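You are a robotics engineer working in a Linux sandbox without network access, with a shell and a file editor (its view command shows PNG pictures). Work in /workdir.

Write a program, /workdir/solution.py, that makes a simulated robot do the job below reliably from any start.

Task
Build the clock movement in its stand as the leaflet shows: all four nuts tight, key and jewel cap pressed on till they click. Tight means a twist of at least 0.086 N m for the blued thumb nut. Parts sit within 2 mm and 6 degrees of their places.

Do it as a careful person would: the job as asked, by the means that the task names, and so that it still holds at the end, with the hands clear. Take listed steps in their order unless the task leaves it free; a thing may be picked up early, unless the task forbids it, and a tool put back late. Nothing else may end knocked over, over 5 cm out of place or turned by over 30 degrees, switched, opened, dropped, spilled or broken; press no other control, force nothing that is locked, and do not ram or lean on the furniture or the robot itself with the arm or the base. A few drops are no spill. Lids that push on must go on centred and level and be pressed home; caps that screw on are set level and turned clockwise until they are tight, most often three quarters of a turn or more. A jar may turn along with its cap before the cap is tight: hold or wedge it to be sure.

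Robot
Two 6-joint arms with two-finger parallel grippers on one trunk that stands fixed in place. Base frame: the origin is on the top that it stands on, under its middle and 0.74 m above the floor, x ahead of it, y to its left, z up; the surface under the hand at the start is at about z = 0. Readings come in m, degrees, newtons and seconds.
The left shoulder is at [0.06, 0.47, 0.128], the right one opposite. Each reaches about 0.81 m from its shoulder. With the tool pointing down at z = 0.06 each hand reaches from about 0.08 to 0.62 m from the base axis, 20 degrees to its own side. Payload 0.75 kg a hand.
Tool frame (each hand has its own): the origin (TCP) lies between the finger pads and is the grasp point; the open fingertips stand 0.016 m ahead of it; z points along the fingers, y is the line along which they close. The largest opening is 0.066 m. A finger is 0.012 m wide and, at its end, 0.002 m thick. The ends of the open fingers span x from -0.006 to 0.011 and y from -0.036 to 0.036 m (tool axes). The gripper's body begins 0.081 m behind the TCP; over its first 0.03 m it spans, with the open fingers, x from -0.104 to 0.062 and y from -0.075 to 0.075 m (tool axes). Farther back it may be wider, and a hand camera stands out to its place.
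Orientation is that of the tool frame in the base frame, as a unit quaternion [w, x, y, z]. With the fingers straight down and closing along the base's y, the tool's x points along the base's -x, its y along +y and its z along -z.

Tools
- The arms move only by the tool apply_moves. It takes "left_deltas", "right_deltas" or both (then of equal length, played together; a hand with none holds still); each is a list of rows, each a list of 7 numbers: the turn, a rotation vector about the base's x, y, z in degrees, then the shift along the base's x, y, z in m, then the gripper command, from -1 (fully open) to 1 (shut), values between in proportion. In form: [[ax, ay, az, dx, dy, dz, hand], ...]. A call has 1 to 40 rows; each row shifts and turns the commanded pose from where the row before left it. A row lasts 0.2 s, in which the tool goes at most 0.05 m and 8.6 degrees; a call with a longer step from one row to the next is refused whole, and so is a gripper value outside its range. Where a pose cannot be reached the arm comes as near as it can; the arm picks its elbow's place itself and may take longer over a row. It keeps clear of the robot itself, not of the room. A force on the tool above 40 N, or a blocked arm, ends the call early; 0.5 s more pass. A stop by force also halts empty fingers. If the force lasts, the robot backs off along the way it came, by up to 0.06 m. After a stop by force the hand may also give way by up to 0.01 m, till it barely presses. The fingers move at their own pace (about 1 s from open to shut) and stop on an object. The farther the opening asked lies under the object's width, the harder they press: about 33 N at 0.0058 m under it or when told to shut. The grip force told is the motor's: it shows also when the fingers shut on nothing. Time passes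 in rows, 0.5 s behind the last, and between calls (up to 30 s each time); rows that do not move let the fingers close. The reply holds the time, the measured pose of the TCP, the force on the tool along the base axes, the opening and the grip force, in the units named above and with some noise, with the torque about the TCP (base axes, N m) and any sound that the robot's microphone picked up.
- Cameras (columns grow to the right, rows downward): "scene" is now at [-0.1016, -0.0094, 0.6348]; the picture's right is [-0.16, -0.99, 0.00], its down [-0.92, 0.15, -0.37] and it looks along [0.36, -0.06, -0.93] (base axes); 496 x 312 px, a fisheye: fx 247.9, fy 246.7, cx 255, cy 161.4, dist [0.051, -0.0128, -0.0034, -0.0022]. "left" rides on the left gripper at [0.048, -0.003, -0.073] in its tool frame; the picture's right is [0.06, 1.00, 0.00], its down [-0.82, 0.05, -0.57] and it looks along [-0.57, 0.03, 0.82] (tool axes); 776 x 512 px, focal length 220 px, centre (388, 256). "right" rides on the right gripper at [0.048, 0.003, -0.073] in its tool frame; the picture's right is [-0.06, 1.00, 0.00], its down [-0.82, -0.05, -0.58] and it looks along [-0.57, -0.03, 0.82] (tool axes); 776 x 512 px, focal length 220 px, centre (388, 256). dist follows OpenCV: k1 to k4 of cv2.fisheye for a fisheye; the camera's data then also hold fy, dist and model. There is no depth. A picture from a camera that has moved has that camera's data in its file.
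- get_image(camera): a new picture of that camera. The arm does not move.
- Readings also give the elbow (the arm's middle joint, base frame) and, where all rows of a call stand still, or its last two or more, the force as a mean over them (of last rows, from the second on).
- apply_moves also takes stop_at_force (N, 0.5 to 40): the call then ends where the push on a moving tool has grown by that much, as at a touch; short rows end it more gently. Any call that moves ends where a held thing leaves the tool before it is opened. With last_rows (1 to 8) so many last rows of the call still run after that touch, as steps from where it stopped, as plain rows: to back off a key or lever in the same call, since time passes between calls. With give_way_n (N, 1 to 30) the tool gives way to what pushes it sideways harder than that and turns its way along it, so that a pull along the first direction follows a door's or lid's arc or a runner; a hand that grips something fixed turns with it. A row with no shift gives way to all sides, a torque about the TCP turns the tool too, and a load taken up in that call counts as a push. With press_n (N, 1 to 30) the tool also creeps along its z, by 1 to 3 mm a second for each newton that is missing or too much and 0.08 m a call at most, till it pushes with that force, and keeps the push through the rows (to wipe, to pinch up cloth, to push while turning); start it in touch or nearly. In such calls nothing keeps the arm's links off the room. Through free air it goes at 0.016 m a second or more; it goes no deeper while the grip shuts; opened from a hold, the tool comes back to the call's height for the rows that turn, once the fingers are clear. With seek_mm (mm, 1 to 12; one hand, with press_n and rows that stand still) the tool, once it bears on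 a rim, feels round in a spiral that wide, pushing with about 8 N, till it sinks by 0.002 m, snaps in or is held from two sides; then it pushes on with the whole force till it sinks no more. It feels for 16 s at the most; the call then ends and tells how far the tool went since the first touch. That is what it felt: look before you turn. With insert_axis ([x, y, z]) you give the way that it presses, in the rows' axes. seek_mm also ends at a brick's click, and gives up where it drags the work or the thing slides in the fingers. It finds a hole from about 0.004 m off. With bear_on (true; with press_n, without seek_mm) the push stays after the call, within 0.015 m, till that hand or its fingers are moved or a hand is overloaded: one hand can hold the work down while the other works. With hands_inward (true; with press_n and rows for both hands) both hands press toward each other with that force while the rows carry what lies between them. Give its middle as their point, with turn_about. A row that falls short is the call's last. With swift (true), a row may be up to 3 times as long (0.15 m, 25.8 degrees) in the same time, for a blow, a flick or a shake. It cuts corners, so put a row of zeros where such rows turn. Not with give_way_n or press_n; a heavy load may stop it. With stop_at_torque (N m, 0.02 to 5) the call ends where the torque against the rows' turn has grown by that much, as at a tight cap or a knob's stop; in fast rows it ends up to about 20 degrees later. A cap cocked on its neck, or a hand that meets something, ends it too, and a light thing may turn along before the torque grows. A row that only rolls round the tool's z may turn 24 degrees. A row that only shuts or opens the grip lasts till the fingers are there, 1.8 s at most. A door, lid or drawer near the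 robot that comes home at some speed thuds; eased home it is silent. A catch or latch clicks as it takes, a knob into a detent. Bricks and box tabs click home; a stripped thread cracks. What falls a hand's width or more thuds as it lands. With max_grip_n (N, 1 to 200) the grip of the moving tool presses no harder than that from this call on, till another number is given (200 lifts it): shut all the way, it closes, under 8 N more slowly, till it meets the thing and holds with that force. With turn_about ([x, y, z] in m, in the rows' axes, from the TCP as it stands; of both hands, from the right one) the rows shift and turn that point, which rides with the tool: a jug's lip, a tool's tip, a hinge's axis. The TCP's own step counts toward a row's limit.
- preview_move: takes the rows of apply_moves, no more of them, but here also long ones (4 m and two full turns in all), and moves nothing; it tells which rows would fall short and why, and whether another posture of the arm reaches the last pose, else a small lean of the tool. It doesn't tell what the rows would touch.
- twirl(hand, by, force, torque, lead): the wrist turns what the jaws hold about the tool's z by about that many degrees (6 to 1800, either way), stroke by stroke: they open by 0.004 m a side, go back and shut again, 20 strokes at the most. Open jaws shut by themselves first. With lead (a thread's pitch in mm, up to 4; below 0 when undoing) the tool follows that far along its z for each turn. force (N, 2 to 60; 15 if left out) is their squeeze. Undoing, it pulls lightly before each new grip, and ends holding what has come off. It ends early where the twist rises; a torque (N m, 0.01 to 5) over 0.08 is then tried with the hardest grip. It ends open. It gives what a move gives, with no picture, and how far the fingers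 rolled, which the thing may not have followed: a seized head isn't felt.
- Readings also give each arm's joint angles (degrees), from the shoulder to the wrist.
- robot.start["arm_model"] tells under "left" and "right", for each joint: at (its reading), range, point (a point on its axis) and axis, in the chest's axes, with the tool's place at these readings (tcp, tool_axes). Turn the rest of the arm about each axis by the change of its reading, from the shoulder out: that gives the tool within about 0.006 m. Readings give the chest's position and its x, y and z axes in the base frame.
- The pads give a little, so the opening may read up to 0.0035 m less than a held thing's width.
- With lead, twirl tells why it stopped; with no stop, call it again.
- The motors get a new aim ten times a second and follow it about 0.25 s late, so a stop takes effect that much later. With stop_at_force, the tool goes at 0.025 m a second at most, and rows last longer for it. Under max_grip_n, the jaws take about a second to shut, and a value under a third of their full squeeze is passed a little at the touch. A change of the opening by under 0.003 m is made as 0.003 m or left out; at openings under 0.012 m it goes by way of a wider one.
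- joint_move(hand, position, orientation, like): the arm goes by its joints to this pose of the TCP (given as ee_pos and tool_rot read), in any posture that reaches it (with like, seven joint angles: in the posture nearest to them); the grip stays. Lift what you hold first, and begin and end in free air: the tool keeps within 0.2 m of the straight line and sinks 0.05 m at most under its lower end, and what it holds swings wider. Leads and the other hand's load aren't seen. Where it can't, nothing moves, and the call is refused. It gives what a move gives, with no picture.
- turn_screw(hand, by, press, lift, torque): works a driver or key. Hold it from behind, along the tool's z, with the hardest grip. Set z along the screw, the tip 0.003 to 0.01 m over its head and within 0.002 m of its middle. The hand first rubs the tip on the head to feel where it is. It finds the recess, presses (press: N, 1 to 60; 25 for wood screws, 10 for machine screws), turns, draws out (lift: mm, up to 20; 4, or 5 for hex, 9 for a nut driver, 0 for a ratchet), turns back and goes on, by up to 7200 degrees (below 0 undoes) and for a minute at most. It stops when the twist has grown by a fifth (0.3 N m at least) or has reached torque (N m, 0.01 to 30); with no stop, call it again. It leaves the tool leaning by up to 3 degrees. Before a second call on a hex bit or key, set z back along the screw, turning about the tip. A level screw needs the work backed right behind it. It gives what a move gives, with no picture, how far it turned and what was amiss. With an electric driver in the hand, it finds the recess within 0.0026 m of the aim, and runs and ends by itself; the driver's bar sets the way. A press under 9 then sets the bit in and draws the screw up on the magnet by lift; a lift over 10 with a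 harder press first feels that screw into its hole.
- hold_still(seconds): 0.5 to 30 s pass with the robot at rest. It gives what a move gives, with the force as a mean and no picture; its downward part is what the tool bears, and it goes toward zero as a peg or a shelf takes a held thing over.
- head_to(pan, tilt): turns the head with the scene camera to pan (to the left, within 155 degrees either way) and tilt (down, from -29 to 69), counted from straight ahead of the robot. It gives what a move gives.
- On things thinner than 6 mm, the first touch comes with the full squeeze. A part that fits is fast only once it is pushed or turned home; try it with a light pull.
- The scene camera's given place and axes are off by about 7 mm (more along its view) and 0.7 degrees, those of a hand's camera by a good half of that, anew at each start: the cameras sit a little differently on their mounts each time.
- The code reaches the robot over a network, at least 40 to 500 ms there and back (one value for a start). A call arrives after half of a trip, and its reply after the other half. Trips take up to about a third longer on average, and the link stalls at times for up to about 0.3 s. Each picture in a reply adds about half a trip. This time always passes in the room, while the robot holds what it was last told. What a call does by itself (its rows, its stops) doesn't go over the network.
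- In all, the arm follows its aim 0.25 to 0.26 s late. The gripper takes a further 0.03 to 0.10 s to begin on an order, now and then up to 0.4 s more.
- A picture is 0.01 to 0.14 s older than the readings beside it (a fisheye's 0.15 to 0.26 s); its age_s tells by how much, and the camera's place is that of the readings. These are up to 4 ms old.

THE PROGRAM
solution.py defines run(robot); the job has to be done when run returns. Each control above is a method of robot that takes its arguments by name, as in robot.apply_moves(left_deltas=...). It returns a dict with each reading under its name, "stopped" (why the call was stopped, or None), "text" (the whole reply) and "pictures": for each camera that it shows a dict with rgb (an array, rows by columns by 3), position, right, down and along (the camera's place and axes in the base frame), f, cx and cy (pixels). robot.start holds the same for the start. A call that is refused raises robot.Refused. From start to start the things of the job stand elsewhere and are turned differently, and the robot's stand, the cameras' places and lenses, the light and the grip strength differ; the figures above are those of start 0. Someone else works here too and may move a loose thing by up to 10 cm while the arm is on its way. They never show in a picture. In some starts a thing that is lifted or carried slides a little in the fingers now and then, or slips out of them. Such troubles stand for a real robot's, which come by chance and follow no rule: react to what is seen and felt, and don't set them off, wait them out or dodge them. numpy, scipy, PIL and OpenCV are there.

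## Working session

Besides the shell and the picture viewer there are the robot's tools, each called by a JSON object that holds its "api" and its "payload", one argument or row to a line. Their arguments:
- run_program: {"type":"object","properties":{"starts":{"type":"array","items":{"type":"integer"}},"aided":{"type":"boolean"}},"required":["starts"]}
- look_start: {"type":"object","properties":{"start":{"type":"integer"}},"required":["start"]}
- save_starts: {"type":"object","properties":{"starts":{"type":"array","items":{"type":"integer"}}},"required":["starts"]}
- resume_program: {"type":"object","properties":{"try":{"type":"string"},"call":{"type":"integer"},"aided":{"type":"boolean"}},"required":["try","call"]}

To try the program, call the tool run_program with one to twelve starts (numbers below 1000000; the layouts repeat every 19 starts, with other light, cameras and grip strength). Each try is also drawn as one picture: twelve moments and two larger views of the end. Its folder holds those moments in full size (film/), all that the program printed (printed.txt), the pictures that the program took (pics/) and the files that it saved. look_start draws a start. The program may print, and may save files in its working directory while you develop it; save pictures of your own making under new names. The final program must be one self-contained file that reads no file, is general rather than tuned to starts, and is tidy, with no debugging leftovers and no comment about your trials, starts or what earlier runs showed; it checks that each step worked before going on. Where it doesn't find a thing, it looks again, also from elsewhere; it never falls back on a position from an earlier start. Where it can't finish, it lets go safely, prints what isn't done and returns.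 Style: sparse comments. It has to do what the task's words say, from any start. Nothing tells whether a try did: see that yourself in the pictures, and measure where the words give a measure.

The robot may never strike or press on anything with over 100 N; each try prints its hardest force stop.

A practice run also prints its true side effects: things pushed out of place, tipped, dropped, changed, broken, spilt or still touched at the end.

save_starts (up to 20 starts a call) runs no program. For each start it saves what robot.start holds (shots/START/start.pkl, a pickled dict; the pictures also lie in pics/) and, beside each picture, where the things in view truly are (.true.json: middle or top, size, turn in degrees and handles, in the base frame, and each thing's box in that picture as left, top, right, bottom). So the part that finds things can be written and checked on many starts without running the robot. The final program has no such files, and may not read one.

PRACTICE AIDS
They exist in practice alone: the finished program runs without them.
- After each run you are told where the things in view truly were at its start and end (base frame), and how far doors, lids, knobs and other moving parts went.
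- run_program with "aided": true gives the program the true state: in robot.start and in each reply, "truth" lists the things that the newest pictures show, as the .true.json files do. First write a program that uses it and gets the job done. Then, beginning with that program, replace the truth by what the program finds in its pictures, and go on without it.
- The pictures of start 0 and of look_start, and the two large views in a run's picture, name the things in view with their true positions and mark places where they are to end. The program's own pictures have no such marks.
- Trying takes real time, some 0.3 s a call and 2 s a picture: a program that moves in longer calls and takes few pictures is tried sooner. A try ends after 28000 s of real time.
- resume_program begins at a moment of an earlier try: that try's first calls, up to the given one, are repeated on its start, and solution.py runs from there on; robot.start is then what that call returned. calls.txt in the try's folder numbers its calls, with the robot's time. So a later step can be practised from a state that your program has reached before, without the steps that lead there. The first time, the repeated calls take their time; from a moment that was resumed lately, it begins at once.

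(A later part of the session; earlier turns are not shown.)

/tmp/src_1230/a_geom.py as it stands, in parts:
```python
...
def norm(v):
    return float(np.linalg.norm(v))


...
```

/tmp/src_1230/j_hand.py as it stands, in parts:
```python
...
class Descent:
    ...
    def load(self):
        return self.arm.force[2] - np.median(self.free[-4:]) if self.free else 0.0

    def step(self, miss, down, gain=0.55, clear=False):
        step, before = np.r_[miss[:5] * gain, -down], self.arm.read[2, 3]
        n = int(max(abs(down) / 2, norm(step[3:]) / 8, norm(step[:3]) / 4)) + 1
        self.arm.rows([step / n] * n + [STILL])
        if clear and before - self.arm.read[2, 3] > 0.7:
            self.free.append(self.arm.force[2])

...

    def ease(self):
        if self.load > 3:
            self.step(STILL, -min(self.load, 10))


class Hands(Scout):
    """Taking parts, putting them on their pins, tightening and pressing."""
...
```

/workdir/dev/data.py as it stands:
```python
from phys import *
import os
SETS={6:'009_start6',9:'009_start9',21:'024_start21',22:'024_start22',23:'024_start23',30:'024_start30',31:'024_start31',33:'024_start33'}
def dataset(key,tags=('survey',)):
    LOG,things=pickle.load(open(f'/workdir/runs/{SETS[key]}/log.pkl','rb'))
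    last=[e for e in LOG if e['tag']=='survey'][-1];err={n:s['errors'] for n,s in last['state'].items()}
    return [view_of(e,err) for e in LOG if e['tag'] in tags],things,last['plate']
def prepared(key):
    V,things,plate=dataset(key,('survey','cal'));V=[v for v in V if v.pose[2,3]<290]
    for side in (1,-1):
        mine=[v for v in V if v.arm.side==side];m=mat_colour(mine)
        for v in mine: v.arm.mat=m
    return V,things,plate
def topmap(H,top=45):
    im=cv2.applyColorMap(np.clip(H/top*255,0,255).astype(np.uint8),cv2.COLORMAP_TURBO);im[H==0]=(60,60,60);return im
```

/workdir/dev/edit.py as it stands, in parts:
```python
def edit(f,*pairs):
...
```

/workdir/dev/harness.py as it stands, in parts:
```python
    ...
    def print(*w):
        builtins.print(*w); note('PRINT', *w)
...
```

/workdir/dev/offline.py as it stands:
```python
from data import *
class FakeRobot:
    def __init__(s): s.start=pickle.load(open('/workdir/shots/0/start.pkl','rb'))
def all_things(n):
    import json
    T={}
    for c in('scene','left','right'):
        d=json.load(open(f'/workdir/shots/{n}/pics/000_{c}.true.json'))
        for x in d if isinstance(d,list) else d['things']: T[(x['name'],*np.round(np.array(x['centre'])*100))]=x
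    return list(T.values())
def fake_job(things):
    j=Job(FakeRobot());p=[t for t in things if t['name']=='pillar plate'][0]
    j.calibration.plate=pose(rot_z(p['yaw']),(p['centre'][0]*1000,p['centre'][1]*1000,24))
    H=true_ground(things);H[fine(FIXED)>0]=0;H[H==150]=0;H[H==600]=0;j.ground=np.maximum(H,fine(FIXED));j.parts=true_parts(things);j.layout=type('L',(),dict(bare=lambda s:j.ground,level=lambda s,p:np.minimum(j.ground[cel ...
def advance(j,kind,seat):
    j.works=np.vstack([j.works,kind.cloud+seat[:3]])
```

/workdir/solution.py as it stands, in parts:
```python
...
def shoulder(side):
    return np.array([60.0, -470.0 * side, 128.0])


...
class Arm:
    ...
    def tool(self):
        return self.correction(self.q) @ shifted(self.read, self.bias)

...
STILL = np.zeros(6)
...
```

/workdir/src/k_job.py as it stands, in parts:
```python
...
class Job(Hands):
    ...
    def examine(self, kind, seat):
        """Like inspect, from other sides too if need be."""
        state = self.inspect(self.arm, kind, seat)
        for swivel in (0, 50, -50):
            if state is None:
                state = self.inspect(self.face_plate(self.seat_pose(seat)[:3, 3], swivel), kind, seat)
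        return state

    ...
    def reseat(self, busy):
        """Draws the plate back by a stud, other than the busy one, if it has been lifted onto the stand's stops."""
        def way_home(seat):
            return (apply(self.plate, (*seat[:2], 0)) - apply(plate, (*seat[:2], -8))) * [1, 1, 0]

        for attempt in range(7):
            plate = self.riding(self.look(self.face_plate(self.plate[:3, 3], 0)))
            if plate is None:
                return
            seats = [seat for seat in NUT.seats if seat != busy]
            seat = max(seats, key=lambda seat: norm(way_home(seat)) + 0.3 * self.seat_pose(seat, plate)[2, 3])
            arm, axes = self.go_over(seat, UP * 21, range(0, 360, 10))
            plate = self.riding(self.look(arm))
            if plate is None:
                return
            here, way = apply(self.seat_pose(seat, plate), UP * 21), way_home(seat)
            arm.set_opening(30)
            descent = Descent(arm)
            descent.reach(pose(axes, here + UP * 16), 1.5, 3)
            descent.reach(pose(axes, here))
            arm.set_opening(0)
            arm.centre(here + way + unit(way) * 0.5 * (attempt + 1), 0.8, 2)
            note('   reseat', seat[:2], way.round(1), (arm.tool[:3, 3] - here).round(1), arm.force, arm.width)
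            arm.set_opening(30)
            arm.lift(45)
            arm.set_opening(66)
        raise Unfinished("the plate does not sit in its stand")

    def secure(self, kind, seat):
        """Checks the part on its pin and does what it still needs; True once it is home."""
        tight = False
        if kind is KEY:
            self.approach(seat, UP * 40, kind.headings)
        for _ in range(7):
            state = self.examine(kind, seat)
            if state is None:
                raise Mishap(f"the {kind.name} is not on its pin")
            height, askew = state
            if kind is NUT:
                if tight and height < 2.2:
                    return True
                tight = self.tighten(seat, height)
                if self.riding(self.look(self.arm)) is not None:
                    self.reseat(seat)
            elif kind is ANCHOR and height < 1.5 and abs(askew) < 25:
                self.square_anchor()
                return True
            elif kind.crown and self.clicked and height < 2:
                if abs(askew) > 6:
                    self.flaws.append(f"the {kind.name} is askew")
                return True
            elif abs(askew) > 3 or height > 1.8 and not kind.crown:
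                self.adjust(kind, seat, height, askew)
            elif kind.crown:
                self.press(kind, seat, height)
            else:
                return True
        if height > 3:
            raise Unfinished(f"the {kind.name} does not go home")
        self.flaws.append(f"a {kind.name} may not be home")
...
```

```bash
cd /workdir; sed -n 170,466p src/j_hand.py
```

```text
        descent = Descent(arm)
        descent.reach(shifted(target, UP * (clear + 2)), 1.5, 3)
        miss = descent.reach(target)
        for _ in range(2):
            if miss[5] > (1 if grasp.point[2] > 34 else 2.7):
                arm.lift(8)
                miss = descent.reach(target, tries=20)
        note('   reach', miss.round(1), round(descent.load, 1))
        if descent.load > 6 and miss[5] < -1:
            self.mark_obstacle(arm.tool, plan.opening)
        descent.ease()
        if norm(miss[3:5]) > 3 or miss[5] < (-3 if part.tilt < 30 else -4.5):
            raise Mishap(f"the fingers did not get down beside the {part.kind.name}")
        arm.set_opening(0)
        self.hold = Hold(plan, part, views[-1])
        self.hold.check()
        return self.hold

    def mark_obstacle(self, tool, opening):
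        """Notes that something stands under one of the fingertips, so that the next grip goes elsewhere."""
        fingers = finger_points(round(opening))
        stamp(self.ground, apply(tool, fingers[fingers[:, 2] > 11]) + UP)

    def pick(self, part, plan):
        hold, arm = self.take_hold(part, plan), plan.arm
        self.parts.remove(part)
        start, pegged = arm.tool, self.layout.level(part.middle) > 0 and part.kind not in BRIDGES
        arm.lift(26 if pegged else 50)
        view, swept = self.look(arm), np.vstack([part.cloud(), apply(hold.where, part.kind.cloud)])
        if pegged and hold.firm and board_raised(hold.first_view, view, swept):
            self.unhook(hold, start)
            raise Surprise(f"the {part.kind.name} was caught on a peg")
        hold.follow(view)
        return hold

    def unhook(self, hold, start):
        """Puts back a part that has taken its board along, and maps the bench anew."""
        Descent(hold.arm).reach(start, 1.5, 1.0)
        if self.catches:
            self.pry(hold, (-1) ** self.catches)
        self.catches += 1
        self.let_go(hold)
        self.survey([hold.kind, *(part.kind for part in self.parts)], self.catches, (), FAIR)
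        # The peg may have been under a finger, so the next grip goes elsewhere.
        for side in (1, -1):
            stamp(self.ground, lattice(2, 1) + apply(start, TIP + [0, side * (hold.plan.grasp.width / 2 + 4), 0]) + UP * 7)

    def pry(self, hold, side):
        """Levers a part off a peg by rolling the hand over one fingertip, which holds the board down."""
        arm = hold.arm
        pivot, hinge = TIP + [0, side * arm.width / 2, 0], 2 * side * unit(np.cross(UP, arm.tool[:3, 1]))
        for _ in range(10):
            shift = np.radians(np.cross(hinge, arm.tool[:3, :3] @ -pivot)) + UP * np.clip((arm.force[2] - 14) / 6, -1, 2)
            if not arm.rows([np.r_[hinge, shift], STILL]) or not hold.firm:
                break

    def set_down(self, hold, where):
        arm = hold.arm
        self.hover(hold, hold.tool_for(shifted(where, UP * 45)))
        hold.follow(self.look(arm))
        descent = Descent(arm)
        for height in (20, 4):
            descent.reach(hold.tool_for(shifted(where, UP * height)), 1.5, 1.5)
        self.lower(hold, shifted(where, UP * -4), descent, 3)
        self.let_go(hold)
        if hold.part.tilt < 8:
            self.parts.append(hold.part)
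        else:
            self.search([hold.kind], hold.part.middle)

    def locate_plate(self, view):
        plate = self.learn_from(view)
        if plate is None:
            raise Mishap("the plate was not seen")
        return plate

    def aim(self, hold):
        """Measures the held part and, if it shows, the plate in one picture."""
        view = self.look(hold.arm)
        hold.follow(view)
        return self.learn_from(view.without(apply(hold.where, hold.kind.cloud)))

    def hover(self, hold, tool):
        hang = apply(tool, TIP)[2] - apply(tool @ hold.pose, hold.kind.cloud)[:, 2].min()
        if not self.travel(hold.arm, tool, CARRY, 26 + max(hang, 0), 28):
            hold.check()
            raise Mishap("the way was not free")

    def thread(self, hold, seat):
        """Pecks at the pin's top until the part has gone over it; returns the seat as it is seen from here."""
        arm, rise, plate = hold.arm, seat[3] - seat[2], None
        over = hold.tool_for(shifted(self.seat_pose(seat), UP * (rise + 22)))
        self.calibration.commit(0.7)
        if hold.plan.blind:
            for tool in standoffs(arm, over):
                if plate is None:
                    self.hover(hold, tool)
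                    plate = self.aim(hold)
            if plate is None:
                raise Mishap("the plate was not seen")
            arm.go(shifted(over, UP * 15), over, speed=12)
        else:
            self.hover(hold, over)
        for offset in PECKS:
            descent = Descent(arm)
            for height in (8, 3):
                seen = self.aim(hold)
                plate = plate if seen is None or hold.plan.blind else seen
                if plate is None:
                    raise Mishap("the plate was not seen")
                goal = shifted(self.seat_pose(seat, plate), rot_z(heading(arm.tool[:3, 0])) @ [*offset, 0])
                tool = hold.tool_for(goal @ pose(None, UP * (rise + height)))
                if joints_for(arm.side, tool, 601) is None:
                    raise Mishap(f"the {hold.kind.name} has swivelled out of reach")
                miss = descent.reach(tool, 1.0, 1.5)
            if norm(miss[3:5]) > 5 or hold.score < 0.25:
                raise Mishap(f"the {hold.kind.name} cannot be aimed at its pin")
            for play in np.linspace(0.8, 1.6, 24):
                hold.check()
                depth = rise - (inverse(goal) @ hold.where)[2, 3]
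                miss = gap(hold.tool_for(goal @ pose(None, UP * (rise - depth))), arm.tool)
                note('   peck', round(depth, 1), miss.round(1), round(descent.load, 1))
                if depth > hold.kind.entry:
                    return goal, descent
                if descent.load > 7:
                    break
                descent.step(miss, 1.6 * (norm(miss[3:5]) < play or depth > 0.5), 0.5, depth < -2)
            arm.lift(depth + 12, 15)
        raise Mishap(f"the {hold.kind.name} did not go on its pin")

    def lower(self, hold, goal, descent, stride=7):
        """Lowers the part till it bears; returns how far it still stands above its seat."""
        heights = [np.inf, (inverse(goal) @ hold.where)[2, 3]]
        for _ in range(20):
            note('   lower', (inverse(goal) @ hold.where)[:3, 3].round(1), round(descent.load, 1), hold.arm.force)
            if descent.load > (7 if heights[-2] - heights[-1] < 0.8 else 15) or heights[-1] < 0.3:
                break
            descent.step(STILL, np.clip(heights[-1], 2, stride))
            heights.append((inverse(goal) @ hold.where)[2, 3])
        descent.ease()
        return heights[-1]

    def put_on(self, hold, seat):
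        for _ in range(3):
            goal, descent = self.thread(hold, seat)
            # The key must not snap on before its turn has been checked.
            short = LOOSE[KEY] if hold.kind is KEY else hold.plan.short
            height = self.lower(hold, shifted(goal, UP * short), descent)
            depth = seat[3] - seat[2] - short - height
            hold.check()
            # A slender part can also go down beside its pin.
            aside = norm(apply(inverse(goal) @ hold.where, hold.plan.grasp.point)[:2]) * (hold.kind in (ANCHOR, PILLAR))
            note('   aside', round(aside, 1))
            if aside < 3 and (height < 6.5 or hold.kind is ANCHOR and depth > 9):
                return self.let_go(hold)
            hold.arm.lift(depth + 15, 10)
        raise Mishap(f"the {hold.kind.name} does not go down its pin")

    def let_go(self, hold):
        arm = hold.arm
        hold.part.pose, self.hold = hold.where, None
        arm.set_opening(hold.plan.release)
        back = shifted(arm.tool, UP * 10 - 18 * arm.tool[:3, 2])
        arm.go(shifted(arm.tool, UP * 10), back, arm.raised(back, back[2, 3] + 22), speed=7, within=15)
        arm.set_opening(66)

    def inspect(self, arm, kind, seat, highest=17):
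        """The part on its pin as (height above its seat, turn) from where the hand is, or None if it is not seen there."""
        view, others = self.look(arm), assembly(step for step in self.done if step != (kind, seat))
        goal, fits = self.seat_pose(seat, self.locate_plate(view)), []
        for height in np.arange(0, min(seat[3] - seat[2], highest), 2.0):
            shape = kind.shape.joined(others, -np.array(seat[:3]) - UP * height)
            spins = range(0, kind.period, 6) if kind in (ANCHOR, KEY) else [0]
            starts = [goal @ pose(rot_z(spin), UP * height) for spin in spins]
            for start in sorted(starts, key=lambda where: -scan(shape, [view], where, np.zeros((1, 3)))[0])[:2]:
                fits.append(fit(shape, [view], start, spread((1, 1, 6), (0.3, 0.3, 1.5)), reaches=(2.5, 2, 1.5, 1.5)))
        scores = [found.score * min(1, found.seen / 0.25) for found in fits]
        found = fits[np.argmax(scores)]
        miss = gap(inverse(goal) @ found.pose, np.eye(4))
        note('   inspect', round(found.score, 2), round(found.seen, 2), miss.round(1), np.round(sorted(f.score for f in fits)[::-1][:12:2], 2))
        if max(scores) < 0.34 or miss[5] < -2 and kind is not NUT:
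            return None
        return miss[5], wrap(miss[2], kind.period) if kind.period else 0.0

    def go_over(self, seat, point, headings):
        """Brings the best placed hand upright over a point of a seat; returns the arm and its axes."""
        tools = [self.seat_pose(seat) @ pose(hand_axes(yaw), point) for yaw in headings]
        options = [(strain(arm, tool), arm, tool) for arm in self.arms for tool in tools]
        _, arm, tool = min((option for option in options if option[0] is not None), key=lambda option: option[0], default=[None] * 3)
        if arm is None:
            raise Unfinished("the movement is out of reach")
        self.park(self.other(arm))
        arm.grip, self.arm = -1.0, arm
        self.travel(arm, arm.raised(tool, tool[2, 3] + 35))
        return arm, tool[:3, :3]

    def approach(self, seat, point, headings):
        """Like go_over; also returns the seat as the hand sees it."""
        arm, axes = self.go_over(seat, point, headings)
        self.calibration.commit(0.7)
        return arm, axes, self.seat_pose(seat, self.locate_plate(self.look(arm)))

    def square_anchor(self):
        """Shuts the fingers gently on the pallets until the anchor lies in the line of the wheels; returns its turn."""
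        seat, aside, askew = ANCHOR.seats[0], 0.0, 0.0
        for attempt in range(5):
            arm, axes, goal = self.approach(seat, PALLETS + UP * 20, (0, 180))
            _, askew = self.inspect(arm, ANCHOR, seat, 1) or (0, askew)
            if abs(askew) < 2.5 + 0.4 * attempt or attempt == 4:
                return askew
            aside -= 0.7 * np.radians(askew) * PALLETS[0] * (attempt > 0)
            tool = pose(axes, apply(goal, PALLETS + (0, np.clip(aside, -2, 2), 0)) - axes @ TIP)
            arm.set_opening(44)
            descent = Descent(arm)
            descent.reach(shifted(tool, UP * 14), 1.5, 3)
            descent.reach(tool, 0.4, tries=20)
            arm.set_opening(29.5)
            note('   square', round(askew, 1), round(aside, 2), gap(tool, arm.tool).round(1), arm.width)
            arm.set_opening(44)
            arm.lift(40)

    def tighten(self, seat, height):
        """Runs a nut down stroke by stroke; True once the twist has risen."""
        arm, axes, goal = self.approach(seat, UP * (height + 21), range(0, 360, 10))
        arm.set_opening(30)
        descent = Descent(arm)
        descent.reach(pose(axes, apply(goal, UP * (height + 37))), 1.5, 3)
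        arm.true_axis(np.array([140, 0, -140]) * arm.side)
        upright = pose(swing(arm.tool[:3, 2], -goal[:3, 2]) @ arm.tool[:3, :3], apply(goal, UP * (height + 23)))
        descent.reach(upright)
        twists = [0.0]
        for _ in range(16):
            point = apply(goal, UP * (max(height, 0) + 21))
            turned = self.stroke(arm, point, 70 if height > 1.6 else 20)
            height -= turned / 360 * NUT_PITCH
            twists.append(self.twist(arm, point) if turned < 280 else 0.0)
            done = twists[-1] > 0.17 or min(twists[-2:]) > 0.125
            if done or height < -2.5:
                break
        arm.centre(point, 1.5, 3)
        arm.lift(45)
        arm.set_opening(66)
        return done

    def stroke(self, arm, point, step):
        """Turns a nut clockwise until the wrist's range ends or the nut holds back, and rolls back open."""
        arm.centre(point)
        arm.centre(point, 1.5, 2.5)
        arm.slacken()
        arm.set_opening(0)
        turned, width = 0, arm.width
        # A hand that rises would slip off the nut or lift the plate out of its stand.
        while turned < 280 and arm.tool[2, 3] < point[2] + 2.8:
            arm.slacken()
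            before = arm.tool[:3, 3]
            free = arm.roll(step, stop_at_torque=0.12)
            walked = norm((arm.tool[:3, 3] - before)[:2])
            if not free or arm.torque[2] > 0.13 or arm.width < width - 1.2 or walked > 1.6 + step / 70:
                break
            turned += step
        note('   stroke', turned, (arm.tool[:3, 3] - point).round(1), arm.width, arm.torque[2], arm.stopped)
        arm.set_opening(30)
        arm.centre(point, 1.5, 3)
        arm.roll(-140 - arm.side * arm.q[5])
        return turned

    def twist(self, arm, point):
        """Turns on slowly with the hardest grip and tells how hard the nut resists, in N m."""
        arm.centre(point, 0.5)
        arm.slacken()
        arm.set_opening(0)
        twists, width = [0.0], arm.width
        for _ in range(14):
            arm.rows([np.r_[arm.axis * 3, 0, 0, 0]] + [STILL] * 3)
            twists.append(arm.torque[2])
            if np.mean(twists[-2:]) > 0.18 or arm.width < width - 1.4 or arm.tool[2, 3] > point[2] + 2.8:
                break
        note('   twists', np.array(twists), arm.width, width, (arm.tool[:3, 3] - point).round(1))
        arm.set_opening(30)
        return max(np.convolve(twists, [0.5, 0.5]))

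    def press(self, kind, seat, height):
        """Presses a part with the shut fingertips until it clicks."""
        crown = UP * (height + kind.crown)
        arm, axes, goal = self.approach(seat, crown + UP * TIP[2], (90, 270) if kind.period else kind.headings)
        arm.set_opening(0)
        tool = pose(axes, apply(goal, crown) - axes @ TIP)
        descent = Descent(arm)
        descent.reach(shifted(tool, UP * 14), 1.5, 3)
        descent.reach(shifted(tool, UP * 1), 0.6)
        for _ in range(16):
            descent.step(gap(tool, arm.tool), 4, 0.3)
            note('   press', gap(arm.tool, tool).round(1), round(descent.load, 1), arm.force, self.clicked, arm.stopped)
            if self.clicked or arm.stopped or arm.force[2] > 32:
                break
        arm.lift(45)
        arm.set_opening(66)
```

```bash
cd /workdir; f=runs/047_start204; sed -n 533,590p $f/notes.txt | cut -c1-230; grep -n -i "force\|stop" $f/calls.txt | grep -v stop_at_torque | head
```

```text
[2588s 292p 1886m] winding key at [154. 359.   6.] tilt 91 left 270 55 cost 8.9 direct
[2595s 293p 1888m]    sight 0.76 [ 0.4 -0.2  0.1 -0.2 -0.4 -0.1]
[2596s 294p 1890m]    sight 0.76 [ 0.1 -0.6  0.1  0.1  0.1 -0.5]
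[2599s 294p 1895m]    reach [ 0.1 -0.   0.1 -0.9  0.5 -1.8] 8.5
[2601s 294p 1898m]    STOPPED left stopped in row 3 (left hand): the held thing left the tool; the commanded pose is now the  [151. 362.  36.] [ 2.3 -3.2  0.2]
[2602s 295p 1899m] PRINT Trying again: the winding key is not in the fingers.
[2636s 307p 1926m] identify 16 0 [] -> []
[2658s 313p 1938m] identify 12 0 [] -> []
[2681s 319p 1950m] identify 10 0 [] -> []
[2791s 354p 2023m] identify 24 0 [('winding key', array([155., 359.,   6.]), 90, np.float64(0.46))] -> []
[2823s 360p 2036m] identify 22 0 [] -> []
[2845s 362p 2040m] identify 22 0 [('winding key', array([155., 359.,   6.]), 90, np.float64(0.36))] -> []
[2963s 398p 2114m] identify 26 0 [('winding key', array([154., 359.,   5.]), 90, np.float64(0.44))] -> [('winding key', array([154., 359.,   6.]), 90, np.float64(0.34))]
[2967s 398p 2114m] winding key at [154. 359.   6.] tilt 90 left 270 55 cost 13.1 direct
[2974s 399p 2116m]    sight 0.77 [-0.1 -0.7  0.1 -0.2 -0.3 -0.1]
[2975s 400p 2118m]    sight 0.75 [ 0.6 -1.4  0.1  0.2  0.  -0.4]
[2977s 400p 2124m]    reach [-0.   0.   0.3  0.  -0.2 -0.8] 10.4
[2978s 400p 2126m] PRINT Trying again: the winding key is not in the fingers.
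[3021s 408p 2145m] identify 18 0 [('winding key', array([160., 362.,   6.]), 90, np.float64(0.37))] -> [('winding key', array([160., 362.,   6.]), 90, np.float64(0.31))]
[3022s 408p 2145m] winding key at [160. 362.   6.] tilt 90 left 270 55 cost 19.7 direct
[3029s 409p 2147m]    sight 0.79 [ 0.  -0.1 -0.  -0.3 -0.3 -0.3]
[3031s 410p 2149m]    sight 0.76 [ 0.6 -0.9  0.   0.1  0.  -0.3]
[3034s 410p 2155m]    reach [-0.2  0.   0.2  0.3 -0.3 -1.3] 10.7
[3036s 410p 2158m]    STOPPED left stopped in row 2 (left hand): the force on the tool passed its limit at 40 N (the readings [158. 365.  25.] [ 0.7 -0.9  3.8]
[3038s 411p 2159m] PRINT Trying again: the winding key is not in the fingers.
[3087s 419p 2178m] identify 18 0 [('winding key', array([161., 363.,   6.]), 90, np.float64(0.4))] -> [('winding key', array([161., 364.,   6.]), 90, np.float64(0.35))]
[3088s 419p 2178m] winding key at [161. 364.   6.] tilt 90 left 270 55 cost 17.9 direct
[3094s 420p 2180m]    sight 0.76 [ 0.2 -1.3  0.3 -0.2 -0.2  0.3]
[3096s 421p 2182m]    sight 0.77 [ 1.1 -1.3 -0.   0.1 -0.1 -0.3]
[3100s 421p 2189m]    reach [-0.4  0.2  0.   0.6 -0.3 -0.3] 12.7
[3101s 421p 2191m] PRINT Trying again: the winding key is not in the fingers.
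[3134s 431p 2214m] identify 18 0 [] -> []
[3158s 437p 2226m] identify 10 0 [] -> []
[3174s 441p 2234m] identify 10 0 [] -> []
[3260s 476p 2305m] identify 23 1 [] -> []
[3264s 476p 2305m] drag winding key [158. 362.  10.] 91 -> [153.19 299.8    0.  ] left [-0.1  0.2 -1. ]
[3277s 476p 2319m]    STOPPED left stopped in row 6 (left hand): the force on the tool passed its limit at 40 N (the readings [163. 351.  26.] [ 2.  -6.1  2. ]
[3314s 488p 2345m] identify 18 0 [] -> []
[3332s 494p 2357m] identify 12 0 [] -> []
[3353s 500p 2369m] identify 10 0 [] -> []
[3445s 535p 2441m] identify 26 0 [('winding key', array([158., 356.,   6.]), 90, np.float64(0.47))] -> []
[3472s 541p 2453m] identify 23 0 [] -> []
[3486s 543p 2457m] identify 21 0 [('winding key', array([158., 356.,   6.]), 90, np.float64(0.36))] -> []
[3585s 579p 2531m] identify 25 0 [('winding key', array([157., 356.,   5.]), 90, np.float64(0.45))] -> [('winding key', array([158., 356.,   6.]), 90, np.float64(0.35))]
[3588s 579p 2531m] winding key at [158. 356.   6.] tilt 90 left 270 70 cost 14.7 ('RELAY', array([164.,  16.,   5.]), 90)
[3595s 580p 2533m]    sight 0.69 [-0.6  0.5  0.2 -0.2 -0.4 -1.1]
[3597s 581p 2535m]    sight 0.65 [ 0.5  0.1 -0.1  0.2 -0.1 -0. ]
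[3601s 581p 2544m]    reach [-0.2 -0.1  0.4  0.  -0.7  1.5] -1.6
[3604s 582p 2547m]    follow 0 0.49 [ 0.1 -0.1 -0.2] [-0.3 -0.  -0.2] [0.49 0.52 0.53 0.52 0.53 0.53 0.52 0.53 0.53]
[3609s 583p 2549m]    follow 0 0.54 [-0.1  0.   0. ] [-0.1  0.1 -0. ] [0.54 0.52 0.51 0.53 0.46 0.52 0.53 0.54 0.55]
[3615s 583p 2557m]    lower [ 0.6 -8.7  0.4] 0.1 [-0.2 -3.1  3.7]
[3615s 583p 2558m]    lower [ 0.5 -6.8  0.3] 0.3 [-0.6  1.6  3.9]
[3616s 583p 2559m]    lower [ 0.7 -4.7  0.1] -0.7 [-0.2 -2.8  2.9]
[3634s 589p 2576m] identify 6 1 [] -> []
[3635s 589p 2576m] winding key at [156.   3.   5.] tilt 91 right 90 -62 cost 7.9 direct
[3638s 590p 2578m]    sight 0.64 [-0.3  0.2 -0.2  0.5  0.5 -0.8]
[3640s 591p 2580m]    sight 0.61 [-0.3  0.3  0.2  0.  -0.1  0.1]
[3643s 591p 2587m]    reach [-0.1 -0.2  0.2  0.  -0.5  0.5] -1.8
```

```bash
cd /workdir; f=runs/047_start204; ls $f/pics | wc -l; ls $f/pics | sed -n 580,596p; ls $f/film; cat dev/sheet.py | head -40; cat dev/mv.py | head -30
```

```text
1206
2499_right.png
2502_right.json
2502_right.png
2505_right.json
2505_right.png
2508_right.json
2508_right.png
2511_right.json
2511_right.png
2514_right.json
2514_right.png
2517_right.json
2517_right.png
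251_left.json
251_left.png
2520_right.json
2520_right.png
00_0s.png
01_104s.png
02_292s.png
03_632s.png
04_1074s.png
05_1473s.png
06_2231s.png
07_3041s.png
08_3737s.png
09_4377s.png
10_5386s.png
11_6090s.png
import sys,glob,os,json,cv2,numpy as np
run=sys.argv[1];root=f'/workdir/runs/{run}/'
times={int(l.split()[0]):float(l.split()[1]) for l in open(root+'calls.txt') if l[0].isdigit()}
pics=sorted((int(os.path.basename(f).split('_')[0]),f) for f in glob.glob(root+'pics/*.png') if 'scene' not in f)
if sys.argv[2]=='list':
    lo,hi=int(sys.argv[3]),int(sys.argv[4])
    print(' '.join(f"{n}{f[-9:-8] if 'right' in f else 'l'}@{times.get(n,0):.0f}[{','.join(str(round(v*1000)) for v in json.load(open(f[:-3]+'json'))['position'])}]" for n,f in pics if lo<=n<=hi))
else:
    P=np.array(list(map(float,sys.argv[2].split(','))))/1000;R=float(sys.argv[3])/1000;ims=[]
    sel=[]
    for a in sys.argv[4:]:
        if '-' in a:
            lo,hi,*st=map(int,a.split('-'));sel+=[p for p in pics if lo<=p[0]<=hi][::st[0] if st else 1]
        else: sel+=[p for p in pics if p[0]==int(a)]
    for n,f in sel:
        j=json.load(open(f[:-3]+'json'));d=P-np.array(j['position']);z=d@j['along']
        if z<0.02: continue
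        u,v=388+220*(d@j['right'])/z,256+220*(d@j['down'])/z;r=220*R/z
        if not(0<u<776 and -r/2<v<400) or np.linalg.norm(d)>0.3: continue
        S=300 if len(sel)>9 else 420;s=S/(2*r)
        im=cv2.warpAffine(cv2.imread(f),np.array([[s,0,S/2-s*u],[0,s,S/2-s*v]]),(S,S),flags=cv2.INTER_CUBIC)
        cv2.putText(im,f'{n} {times.get(n,0):.0f}s',(4,16),0,0.55,(0,0,255),2);ims.append(im)
    ims=ims[:20];c=4 if len(sel)>9 else 3
    while len(ims)%c: ims.append(0*ims[0])
    cv2.imwrite('/workdir/v/a.png',np.vstack([np.hstack(ims[i:i+c]) for i in range(0,len(ims),c)]))
import pickle,sys,numpy as np
np.set_printoptions(precision=1,suppress=True,linewidth=220)
M=pickle.load(open(f'/workdir/runs/{sys.argv[1]}/moves.pkl','rb'))
for i in range(int(sys.argv[2])-1,int(sys.argv[3])):
    m=M[i];print(i+1,m['arm'][0],m['n'],'step',m['step'][3:],'at',m['tool'][:3,3],'q',m['q'].round().astype(int),'w',round(m['width'],1),'F',m['force'],str(m['stopped'] or '')[:60])
```

View /workdir/runs/047_start204/film/07_3041s.png

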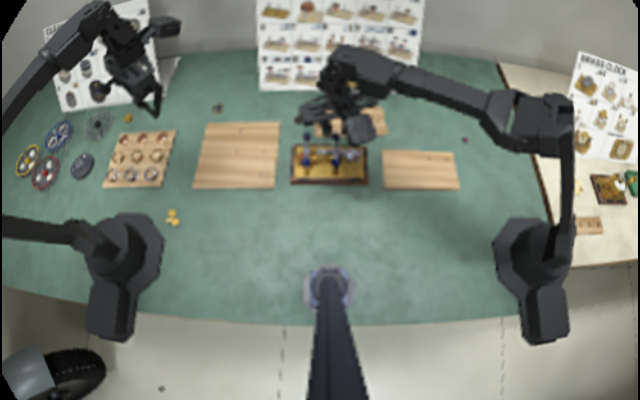

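```bash
cd /workdir; python dev/mv.py 047_start204 2146 2160; python dev/mv.py 047_start204 2306 2321; python dev/sheet.py 047_start204 list 2400 2620 | cut -c1-600
```

```text
2146 l 12 step [ -6.2  64.6 -27.9] at [160.2 361.1  63.5] q [ 54  -4 137  -7  82  -4] w 65.5 F [ 1.1 -1.7  4. ] 
2147 l 2 step [0. 0. 0.] at [160.  361.7  62. ] q [ 54  -4 137  -7  82  -4] w 65.5 F [-0.9 -0.5  3.6] 
2148 l 4 step [ -0.1   0.2 -30.8] at [159.1 362.   31.7] q [ 54   2 139  -7  75  -3] w 65.5 F [ 1.7 -1.2  4.3] 
2149 l 2 step [0. 0. 0.] at [158.9 362.2  31.4] q [ 54   2 139  -7  75  -3] w 65.5 F [-0.1 -0.5  3.8] 
2150 l 1 step [0. 0. 0.] at [158.8 362.   31.2] q [ 55   2 139  -7  75  -3] w 17.7 F [ 0.2 -1.7  2. ] 
2151 l 4 step [ 0.6 -0.  -5.5] at [160.6 361.5  26.3] q [ 55   3 139  -7  73  -3] w 17.7 F [ 1.1 -1.   4.6] 
2152 l 3 step [-0.4  0.3 -2.5] at [160.4 361.9  23.2] q [ 55   3 139  -7  72  -2] w 17.7 F [ 0.3 -0.9  3.9] 
2153 l 4 step [-0.3  0.1 -4.7] at [160.  361.6  18.6] q [ 55   4 140  -7  72  -2] w 17.7 F [ 0.6 -1.6  4.6] 
2154 l 2 step [-0.1  0.2 -2. ] at [159.4 362.2  17.3] q [ 55   5 140  -8  71  -1] w 17.7 F [-0.5 -1.2 11. ] 
2155 l 2 step [ 0.3 -0.1 -1.2] at [159.5 362.3  17.2] q [ 55   5 140  -8  71  -2] w 17.7 F [ 1.3 -3.5 15.3] 
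2156 l 7 step [ 0.  0. 10.] at [158.7 363.9  22.2] q [ 55   4 140  -8  73  -2] w 17.7 F [ 2.9 -4.  -6. ] 
2157 l 1 step [0. 0. 0.] at [158.5 364.3  22.7] q [ 55   4 140  -8  73  -2] w 6.1 F [ 1.  -0.5  0.1] 
2158 l 7 step [ 0.2  0.1 49.9] at [158.3 365.   25.1] q [ 55   3 140  -8  73  -2] w 0.0 F [ 0.7 -0.9  3.8] stopped in row 2 (left hand): the force on the tool passed i
2159 l 2 step [0. 0. 0.] at [158.3 365.   25. ] q [ 55   3 140  -8  73  -2] w 0.0 F [ 0.4 -0.2  5.2] 
2160 l 1 step [0. 0. 0.] at [158.4 365.1  25.1] q [ 55   3 140  -8  73  -2] w 13.9 F [ 1.4 -0.8  0.2] 
2306 r 22 step [  74.8 -239.2   91.5] at [ 294.1 -334.6  232.5] q [ 29 -17 107   2  91  -7] w 66.1 F [8.  5.8 3.3] 
2307 l 11 step [-129.    20.4 -157.7] at [161.4 357.6  80.3] q [ 51 -26 146  -4  70  -6] w 0.0 F [ 1.2 -0.3  4.3] 
2308 l 5 step [-0.3 -0.4 -6. ] at [160.5 357.6  73. ] q [ 51 -25 147  -4  68  -7] w 0.0 F [ 0.1 -1.2  4.9] 
2309 l 5 step [ 0.2 -0.4 -6. ] at [161.4 356.9  66.9] q [ 51 -24 147  -4  67  -6] w 0.0 F [ 0.4 -0.3  5.5] 
2310 l 5 step [-0.3 -0.  -6. ] at [160.6 357.5  59.8] q [ 51 -23 148  -4  65  -6] w 0.0 F [-0.6  0.5  4. ] 
2311 l 5 step [ 0.2 -0.4 -6. ] at [160.8 357.2  54.4] q [ 51 -22 148  -4  64  -6] w 0.0 F [-0.7 -0.8  4.2] 
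2312 l 5 step [ 0.  -0.2 -6. ] at [161.3 356.4  48.1] q [ 51 -21 149  -4  62  -6] w 0.0 F [0.6 0.  4. ] 
2313 l 4 step [-0.3  0.3 -5.4] at [160.3 357.2  43.7] q [ 51 -21 150  -4  60  -6] w 0.0 F [ 1.6 -0.5  4.7] 
2314 l 3 step [ 0.3 -0.2 -2.7] at [160.5 356.7  40.6] q [ 51 -20 150  -4  60  -6] w 0.0 F [-0.4 -0.6  4.5] 
2315 l 5 step [ 0.2  0.1 -6. ] at [160.6 356.8  34.6] q [ 51 -18 151  -4  58  -6] w 0.0 F [-0.7 -0.7  5.2] 
2316 l 4 step [ 0.1  0.  -4.5] at [160.9 356.6  30.1] q [ 51 -17 151  -4  57  -6] w 0.0 F [ 0.5 -2.4  5.8] 
2317 l 2 step [-0.   0.1 -1.8] at [160.9 356.5  28.4] q [ 51 -17 151  -4  56  -6] w 0.0 F [ 0.2 -1.   5.5] 
2318 l 4 step [-0.   0.2 -4.3] at [162.4 356.   25.8] q [ 51 -16 151  -4  55  -6] w 0.0 F [-1.1 -1.3 16.4] 
2319 l 9 step [ -2.8 -35.1  -0. ] at [163.  350.6  25.9] q [ 52 -15 150  -4  56  -4] w 0.0 F [ 2.  -6.1  2. ] stopped in row 6 (left hand): the force on the tool passed i
2320 l 7 step [ 0.7  0.3 54.8] at [160.3 355.4  76.8] q [ 52 -24 145  -4  70  -5] w 0.0 F [-0.4 -1.1 -5.9] 
2321 l 1 step [0. 0. 0.] at [160.2 355.1  77.2] q [ 52 -24 145  -4  71  -5] w 65.5 F [ 1.  -0.7  0.4] 
2402r@4383[233,-431,218] 2405r@4398[191,-451,197] 2408r@4404[199,-351,197] 2411r@4410[164,-349,190] 2414r@4415[115,-297,197] 2417r@4421[70,-255,191] 2420r@4425[22,-289,200] 2423r@4430[70,-138,189] 2426r@4434[187,-129,192] 2429r@4438[181,-240,194] 2432r@4443[295,-229,191] 2435r@4447[292,-327,195] 2438r@4452[422,-325,191] 2441r@4459[430,-219,194] 2444r@4463[440,-107,192] 2447r@4468[314,-117,187] 2451l@4475[180,349,172] 2454l@4479[152,329,170] 2457l@4483[270,417,171] 2460l@4489[290,464,170] 2463l@4495[283,451,169] 2466l@4501[292,500,168] 2469l@4507[104,164,147] 2473l@4514[-46,163,146] 2477l@4519[
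```

```bash
cd /workdir; cat > /tmp/ease.py <<'E'
import pickle,glob,numpy as np
rows=[]
for f in sorted(glob.glob('/workdir/runs/04[0-7]_*/moves.pkl'))+sorted(glob.glob('/workdir/runs/03[5-9]_*/moves.pkl')):
    try: M=pickle.load(open(f,'rb'))
    except Exception: continue
    for i in range(1,len(M)-1):
        m=M[i];s=m['step']
        if np.abs(s[:5]).max()<1e-6 and 3<s[5]<=10.001 and m['n']==int(s[5]/2)+2 and M[i-1]['arm']==m['arm']:
            sh=np.array([60,470 if m['arm'][0]=='l' else -470])
            r=np.linalg.norm(m['tool'][:2,3]-sh)
            shut=M[i+1]['width']<m['width']-2
            rows.append((r,s[5],m['tool'][2,3]-M[i-1]['tool'][2,3],M[i-1]['force'][2],m['force'][2],shut,m['tool'][2,3]))
R=np.array(rows);np.set_printoptions(precision=1,suppress=True,linewidth=200)
print(len(R),R[:,5].sum())
print(R[R[:,5]>0][np.argsort(R[R[:,5]>0][:,0])])
for lo in range(100,700,60):
    k=(R[:,0]>=lo)&(R[:,0]<lo+60)
    if k.any(): print(lo,k.sum(),R[k].mean(0),R[k,2].max().round(1))
E
python /tmp/ease.py
```

```text
746 88.0
[[131.5   8.8   5.1  10.   -7.9   1.   23.3]
 [131.6   9.3   4.8  13.8  -7.2   1.   23.3]
 [138.3  10.    4.4  17.1  -7.8   1.   35.2]
 [142.7  10.    5.2  15.4  -7.2   1.   22.3]
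 [143.4   8.5   4.2  13.2  -7.4   1.   22.4]
 [143.6  10.    4.9  17.5  -5.7   1.   23. ]
 [143.8  10.    5.3  17.2  -7.3   1.   22.3]
 [144.9  10.    5.   15.3  -6.    1.   22.2]
 [145.1  10.    4.   16.4  -7.3   1.   22. ]
 [145.3   3.2   0.1   5.9  -4.2   1.   16.9]
 [145.5  10.    5.2  15.1  -6.6   1.   23.6]
 [145.7  10.    4.8  15.9  -6.9   1.   23.3]
 [160.   10.    5.5  17.5  -6.9   1.   24.4]
 [163.7   8.1   4.1  13.1  -6.3   1.   22.8]
 [176.7  10.    3.6  16.6  -7.8   1.   23. ]
 [198.8  10.    4.3  12.5  -8.2   1.   21. ]
 [207.6   5.4   1.3   9.4  -7.1   1.   19.9]
 [208.4   6.5   0.5  12.   -5.7   1.   51.3]
 [208.5  10.    4.   16.4  -7.    1.   25.8]
 [230.5   8.2   1.9  12.5  -7.8   1.   20.3]
 [243.4  10.    0.5  15.   -6.5   1.   34.7]
 [262.3   8.9   1.7  13.6  -6.    1.   19.2]
 [263.3   8.4   0.5  14.2  -7.6   1.   18.1]
 [263.4   6.6  -0.4  11.1  -6.1   1.   17.7]
 [270.6   8.8   1.1  11.9  -7.1   1.   29.5]
 [276.5  10.    0.3  18.8  -6.4   1.   28.3]
 [279.    9.5   0.7  13.6  -5.9   1.   28.6]
 [280.2   9.6   1.   14.5  -5.9   1.   28.9]
 [280.4   9.2   0.6  13.1  -4.7   1.   28.5]
 [282.4   9.7   1.1  13.6  -4.7   1.   28.8]
 [287.2   8.4   1.1  12.3  -3.2   1.   25.2]
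 [290.   10.    2.   14.5  -9.1   1.   20.3]
 [290.4  10.    0.8  13.8  -4.    1.   28.8]
 [301.7   8.9   1.3  12.4  -3.1   1.   32.1]
 [303.3  10.    0.8  17.7  -4.8   1.   32.4]
 [331.1   8.2   0.9  12.   -0.8   1.   24.9]
 [334.9   8.1   0.6  11.8  -0.9   1.   24.7]
 [375.    8.6   0.1  11.4  -3.1   1.   19. ]
 [376.4   9.9   0.5  12.2  -1.7   1.   36.2]
 [378.9   3.2  -0.    7.3   2.1   1.   19.2]
 [379.5   4.9   0.2   8.8   3.6   1.   25.2]
 [382.7   8.8   0.1  13.   -2.5   1.   21. ]
 [383.9  10.    0.3  15.6   0.1   1.   20.2]
 [386.   10.    0.   15.8   0.5   1.   20.1]
 [388.5   8.2  -0.   12.7   1.3   1.   25.3]
 [389.6  10.    0.7  14.3  -0.1   1.   21. ]
 [390.9   9.7   0.3  13.6  -2.7   1.   19.4]
 [395.2  10.    0.5  13.2  -0.7   1.   27.7]
 [398.5  10.    0.1  14.3   3.2   1.   28.6]
 [401.6  10.    0.   14.9   1.    1.   25.6]
 [403.2   9.2   0.4  12.9   0.1   1.   29.2]
 [406.    9.    0.3  13.9  -0.6   1.   29.5]
 [413.7   9.6   0.6  13.9   0.    1.   21.2]
 [415.4   9.4   0.1  14.2  -1.    1.   17.9]
 [420.6   8.2   0.4  11.8   0.3   1.   20.3]
 [422.8   3.3  -0.2   3.5  -0.6   1.   53. ]
 [423.4  10.    0.6  15.1   1.    1.   30. ]
 [426.5   8.2   0.5  12.2   1.2   1.   20.6]
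 [427.5   4.5   0.2   7.1  -0.8   1.   18.2]
 [429.7   8.5   0.3  12.7   0.4   1.   19.9]
 [437.7  10.    0.   15.2  -3.3   1.   17.5]
 [441.9  10.    0.1  13.9   1.4   1.   19.5]
 [446.5   8.1  -0.2  12.3   0.2   1.   18.7]
 [447.7   6.7   0.1  10.8   4.8   1.   22.4]
 [448.3   3.    0.    5.5   4.9   1.   21.6]
 [459.    8.4   0.1  12.8   2.8   1.   19.3]
 [459.4   9.4   1.3  14.2  -0.6   1.   19.8]
 [467.1   9.1  -0.   12.8   0.6   1.   17.3]
 [467.2   5.    0.3   9.3   2.7   1.   20.1]
 [474.8  10.    0.2  15.    3.5   1.   19. ]
 [480.5   8.4   0.1  12.1  -1.6   1.   18.7]
 [488.7   8.6   0.2  10.2  -0.1   1.   19.7]
 [491.2   5.    0.    7.7   1.7   1.   16.1]
 [492.6   3.6   0.1   8.3   2.7   1.   36.6]
 [504.2   3.1   0.1   6.8   0.5   1.   34.8]
 [506.9   5.1   0.    9.    6.5   1.   21.6]
 [511.4   4.6   0.2   8.3   3.    1.   20.8]
 [522.    3.7   0.    8.1   1.3   1.   35.4]
 [535.2   3.6   0.1   5.6   1.3   1.   21. ]
 [547.4   4.2   0.    7.9   0.4   1.   17.9]
 [548.5   4.    0.1   7.5   1.1   1.   37.4]
 [556.1   3.5   0.    7.8   4.6   1.   36. ]
 [557.5   3.1  -0.3   2.1  -1.    1.   53.3]
 [560.6   4.8   0.3   8.5  -0.3   1.   34.7]
 [563.4   3.1   0.    6.3   3.9   1.   35.6]
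 [575.6   7.5   0.1  11.6   2.1   1.   26.4]
 [580.5   6.4   0.2   9.8   2.1   1.   17.6]
 [656.5   4.1  -0.    7.7   5.1   1.   20.4]]
100 21 [139.8   9.4   4.4  16.   -6.9   0.6  22.5] 5.6
160 26 [198.6   9.6   2.5  19.5  -6.7   0.2  26. ] 4.7
220 18 [250.9   9.3   0.9  17.2  -5.8   0.4  23.7] 2.2
280 29 [305.5   9.4   0.6  15.2  -4.3   0.3  27.8] 3.0
340 71 [380.9   8.5   0.2  12.8  -2.7   0.2  52.9] 1.8
400 121 [431.2   8.2   0.1  12.5  -1.4   0.1  63.8] 1.6
460 250 [487.8   8.2   0.1  11.6  -1.4   0.   73.7] 2.2
520 170 [549.8   7.8   0.1  11.3  -0.7   0.1  73.4] 1.4
580 33 [592.    7.9   0.3  10.7  -1.    0.   76.6] 10.4
640 7 [652.4   7.5   0.9   8.7   1.6   0.1  53.2] 6.8
```

```bash
cd /workdir/dev; python - <<'E'
from edit import edit
edit('j_hand.py',('''    def ease(self):
        if self.load > 3:
            self.step(STILL, -min(self.load, 10))
''','''    def ease(self):
        """Takes the load off; the arm is stiffer near its shoulder."""
        if self.load > 3:
            span = norm((self.arm.tool[:3, 3] - shoulder(self.arm.side))[:2])
            self.step(STILL, -min(self.load, 10) * np.clip(span / 300, 0.5, 1))
'''))
edit('k_job.py',('''        for _ in range(7):
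            state = self.examine(kind, seat)''','''        for attempt in range(7):
            state = self.examine(kind, seat)'''),
('''elif abs(askew) > 3 or height > 1.8 and not kind.crown:''','''elif abs(askew) > 3 or height > (1.8 if attempt < 2 else 2.5) and not kind.crown:'''))
E
cd /workdir; grep -n "def shoulder" -A3 src/*.py; python dev/build.py final; python dev/lint.py; wc solution.py; cd dev; timeout 550 python -u smoke.py 3 2>&1 | tail -15
```

```text
src/c_arm.py:8:def shoulder(side):
src/c_arm.py-9-    return np.array([60.0, -470.0 * side, 128.0])
src/c_arm.py-10-
src/c_arm.py-11-
final 2632 lines
longest [140, 140, 140, 139, 136, 136, 135, 134, 134, 134, 134, 133] 0
['# Undersides have fainter edges, and only a dropped part is likely to show one.', '# A leaflet is open at its ends, so it reaches farther than it hides the mat.', '# Shutting fingers square the part and bring it to their middle.', '# The anchor is seen end on, so its lean shows only faintly.', '# The peg may have been under a finger, so the next grip goes elsewhere.', '# The key must not snap on before its turn has been checked.', '# A slender part can also go down beside its pin.', '# A hand that rises would slip off the nut or lift the plate out of its stand.', '# The pin holds it upright at any turn, which is put right afterwards.']
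  2632  15649 127147 solution.py
         ~~~~~~~~~^^^^^^^^^^^
  File "/tmp/_all.py", line 2317, in install
    placed, lost = self.recover(kind, seat, placed)
                   ~~~~~~~~~~~~^^^^^^^^^^^^^^^^^^^^
  File "/tmp/_all.py", line 2607, in recover
    self.reseat(seat)
    ~~~~~~~~~~~^^^^^^
  File "/tmp/_all.py", line 2506, in reseat
    plate = self.riding(self.look(self.face_plate(self.plate[:3, 3], 0)))
  File "/tmp/_all.py", line 1637, in riding
    found = fit(self.built, [view], self.plate, spread(2, 4))
  File "/tmp/_all.py", line 348, in fit
    keep, points, uv, normal, weight = view.outline(shape, where)
                                       ^^^^^^^^^^^^
AttributeError: 'V' object has no attribute 'outline'
```

```bash
cd /workdir/dev; cat smoke.py | head -90
```

```text
"""kinematic smoke test of the control code with perception stubbed"""
from offline import *
from data import SETS
import load,traceback
rng=np.random.default_rng(int(sys.argv[1]))
class Kin(FakeRobot):
    Refused=KeyError
    def __init__(s):
        super().__init__();s.r={k:v for k,v in s.start.items() if k!='pictures'};s.n=0
    def apply_moves(s,**k):
        s.n+=1
        for name,side in (('right',1),('left',-1)):
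            rows=k.get(name+'_deltas')
            if not rows: continue
            assert len(rows)<=40
            w,x,y,z=s.r[name+'_tool_rot'];T=pose(Rotation.from_quat([x,y,z,w]).as_matrix(),np.array(s.r[name+'_ee_pos'])*1000)
            for r in rows:
                assert np.isfinite(r).all() and norm(r[3:6])<=.05 and norm(r[:3])<=24,r
                T=nudged(T,np.r_[r[:3],np.array(r[3:6])*1000])
            x,y,z,w=Rotation.from_matrix(T[:3,:3]).as_quat();q=joints_for(side,T,620)
            s.r.update({name+'_tool_rot':[w,x,y,z],name+'_ee_pos':T[:3,3]/1000,name+'_width':max((1-r[6])*.033,.045*(rng.random()>.03)*(r[6]==1)),name+'_torque':[0,0,.3*(rng.random()>.5)]})
            if q is not None: s.r[name+'_joint angles']=np.insert(q,2,0)
        s.r['heard']='click'*(rng.random()<.1)
        return s.r
import offline;offline.FakeRobot=Kin
n=list(SETS)[rng.integers(len(SETS))];j=fake_job(dataset(n)[1]);j.layout.tall=0*FIXED
V=type('V',(),dict(without=lambda s,p:s))()
Job.look=lambda s,a:V;Job.sight=lambda *a:None;Job.learn_from=lambda s,v:s.plate;Hold.follow=lambda s,v:s.check();Job.calibrate=lambda s:[];Job.find_all=lambda s,*a,**k:None
Calibration.commit=lambda *a:None
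def search(s,wanted,near):
    s.look_at([(near,0)],185);k=wanted[0];ways=resting_ways(k);spot=np.array([rng.uniform(150,350),rng.choice([-1,1])*rng.uniform(170,300),0])
    s.parts.append(Part(k,laid(k,rot_z(rng.uniform(0,360))@ways[rng.integers(len(ways))],spot,s.ground[cells(spot)])))
Job.search=search
Job.survey=lambda s,w,*a:search(s,w,np.array([200,200,0.]))
Job.inspect=lambda s,arm,kind,seat,highest=17:None if rng.random()<.15 else (rng.choice([0,0,.5,3.]),np.float64(rng.choice([0,0,1,5,70.])*bool(kind.period)))
load.note=lambda *a:None
Hands.pick.__globals__['board_raised']=lambda *a,**k:rng.random()<.1
for f in (Job.bring,Hands.thread): f.__globals__['note']=lambda *a:None
for kind,seat in list(j.todo):
    if not any(p.kind is kind for p in j.parts): search(j,[kind],np.array([200,200,0.]))
    try: j.install(kind,seat)
    except Unfinished as e: print('UNFINISHED',e);j.withdraw();j.hold=None
    advance(j,kind,seat)
j.withdraw();print('done',j.robot.n,j.flaws)
```

```bash
cd /workdir/dev; sed -i 's/^Calibration.commit=lambda \*a:None/Calibration.commit=lambda *a:None\nJob.riding=lambda s,v:shifted(s.plate,np.array([0,3,5.])) if rng.random()<.2 else None/' smoke.py; timeout 560 python -u smoke.py 3 2>&1 | tail -15
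```

```text
Trying again: the small wheel is not in the fingers.
Trying again: the escape wheel is not in the fingers.
Trying again: the pillar is not in the fingers.
Trying again: the pillar is not in the fingers.
Trying again: the cross bridge is not in the fingers.
Trying again: the straight bridge is not in the fingers.
Trying again: the balance wheel is not in the fingers.
Trying again: the ratchet wheel is not in the fingers.
Trying again: the winding key is not in the fingers.
Trying again: the winding key is not in the fingers.
done 862 []
```

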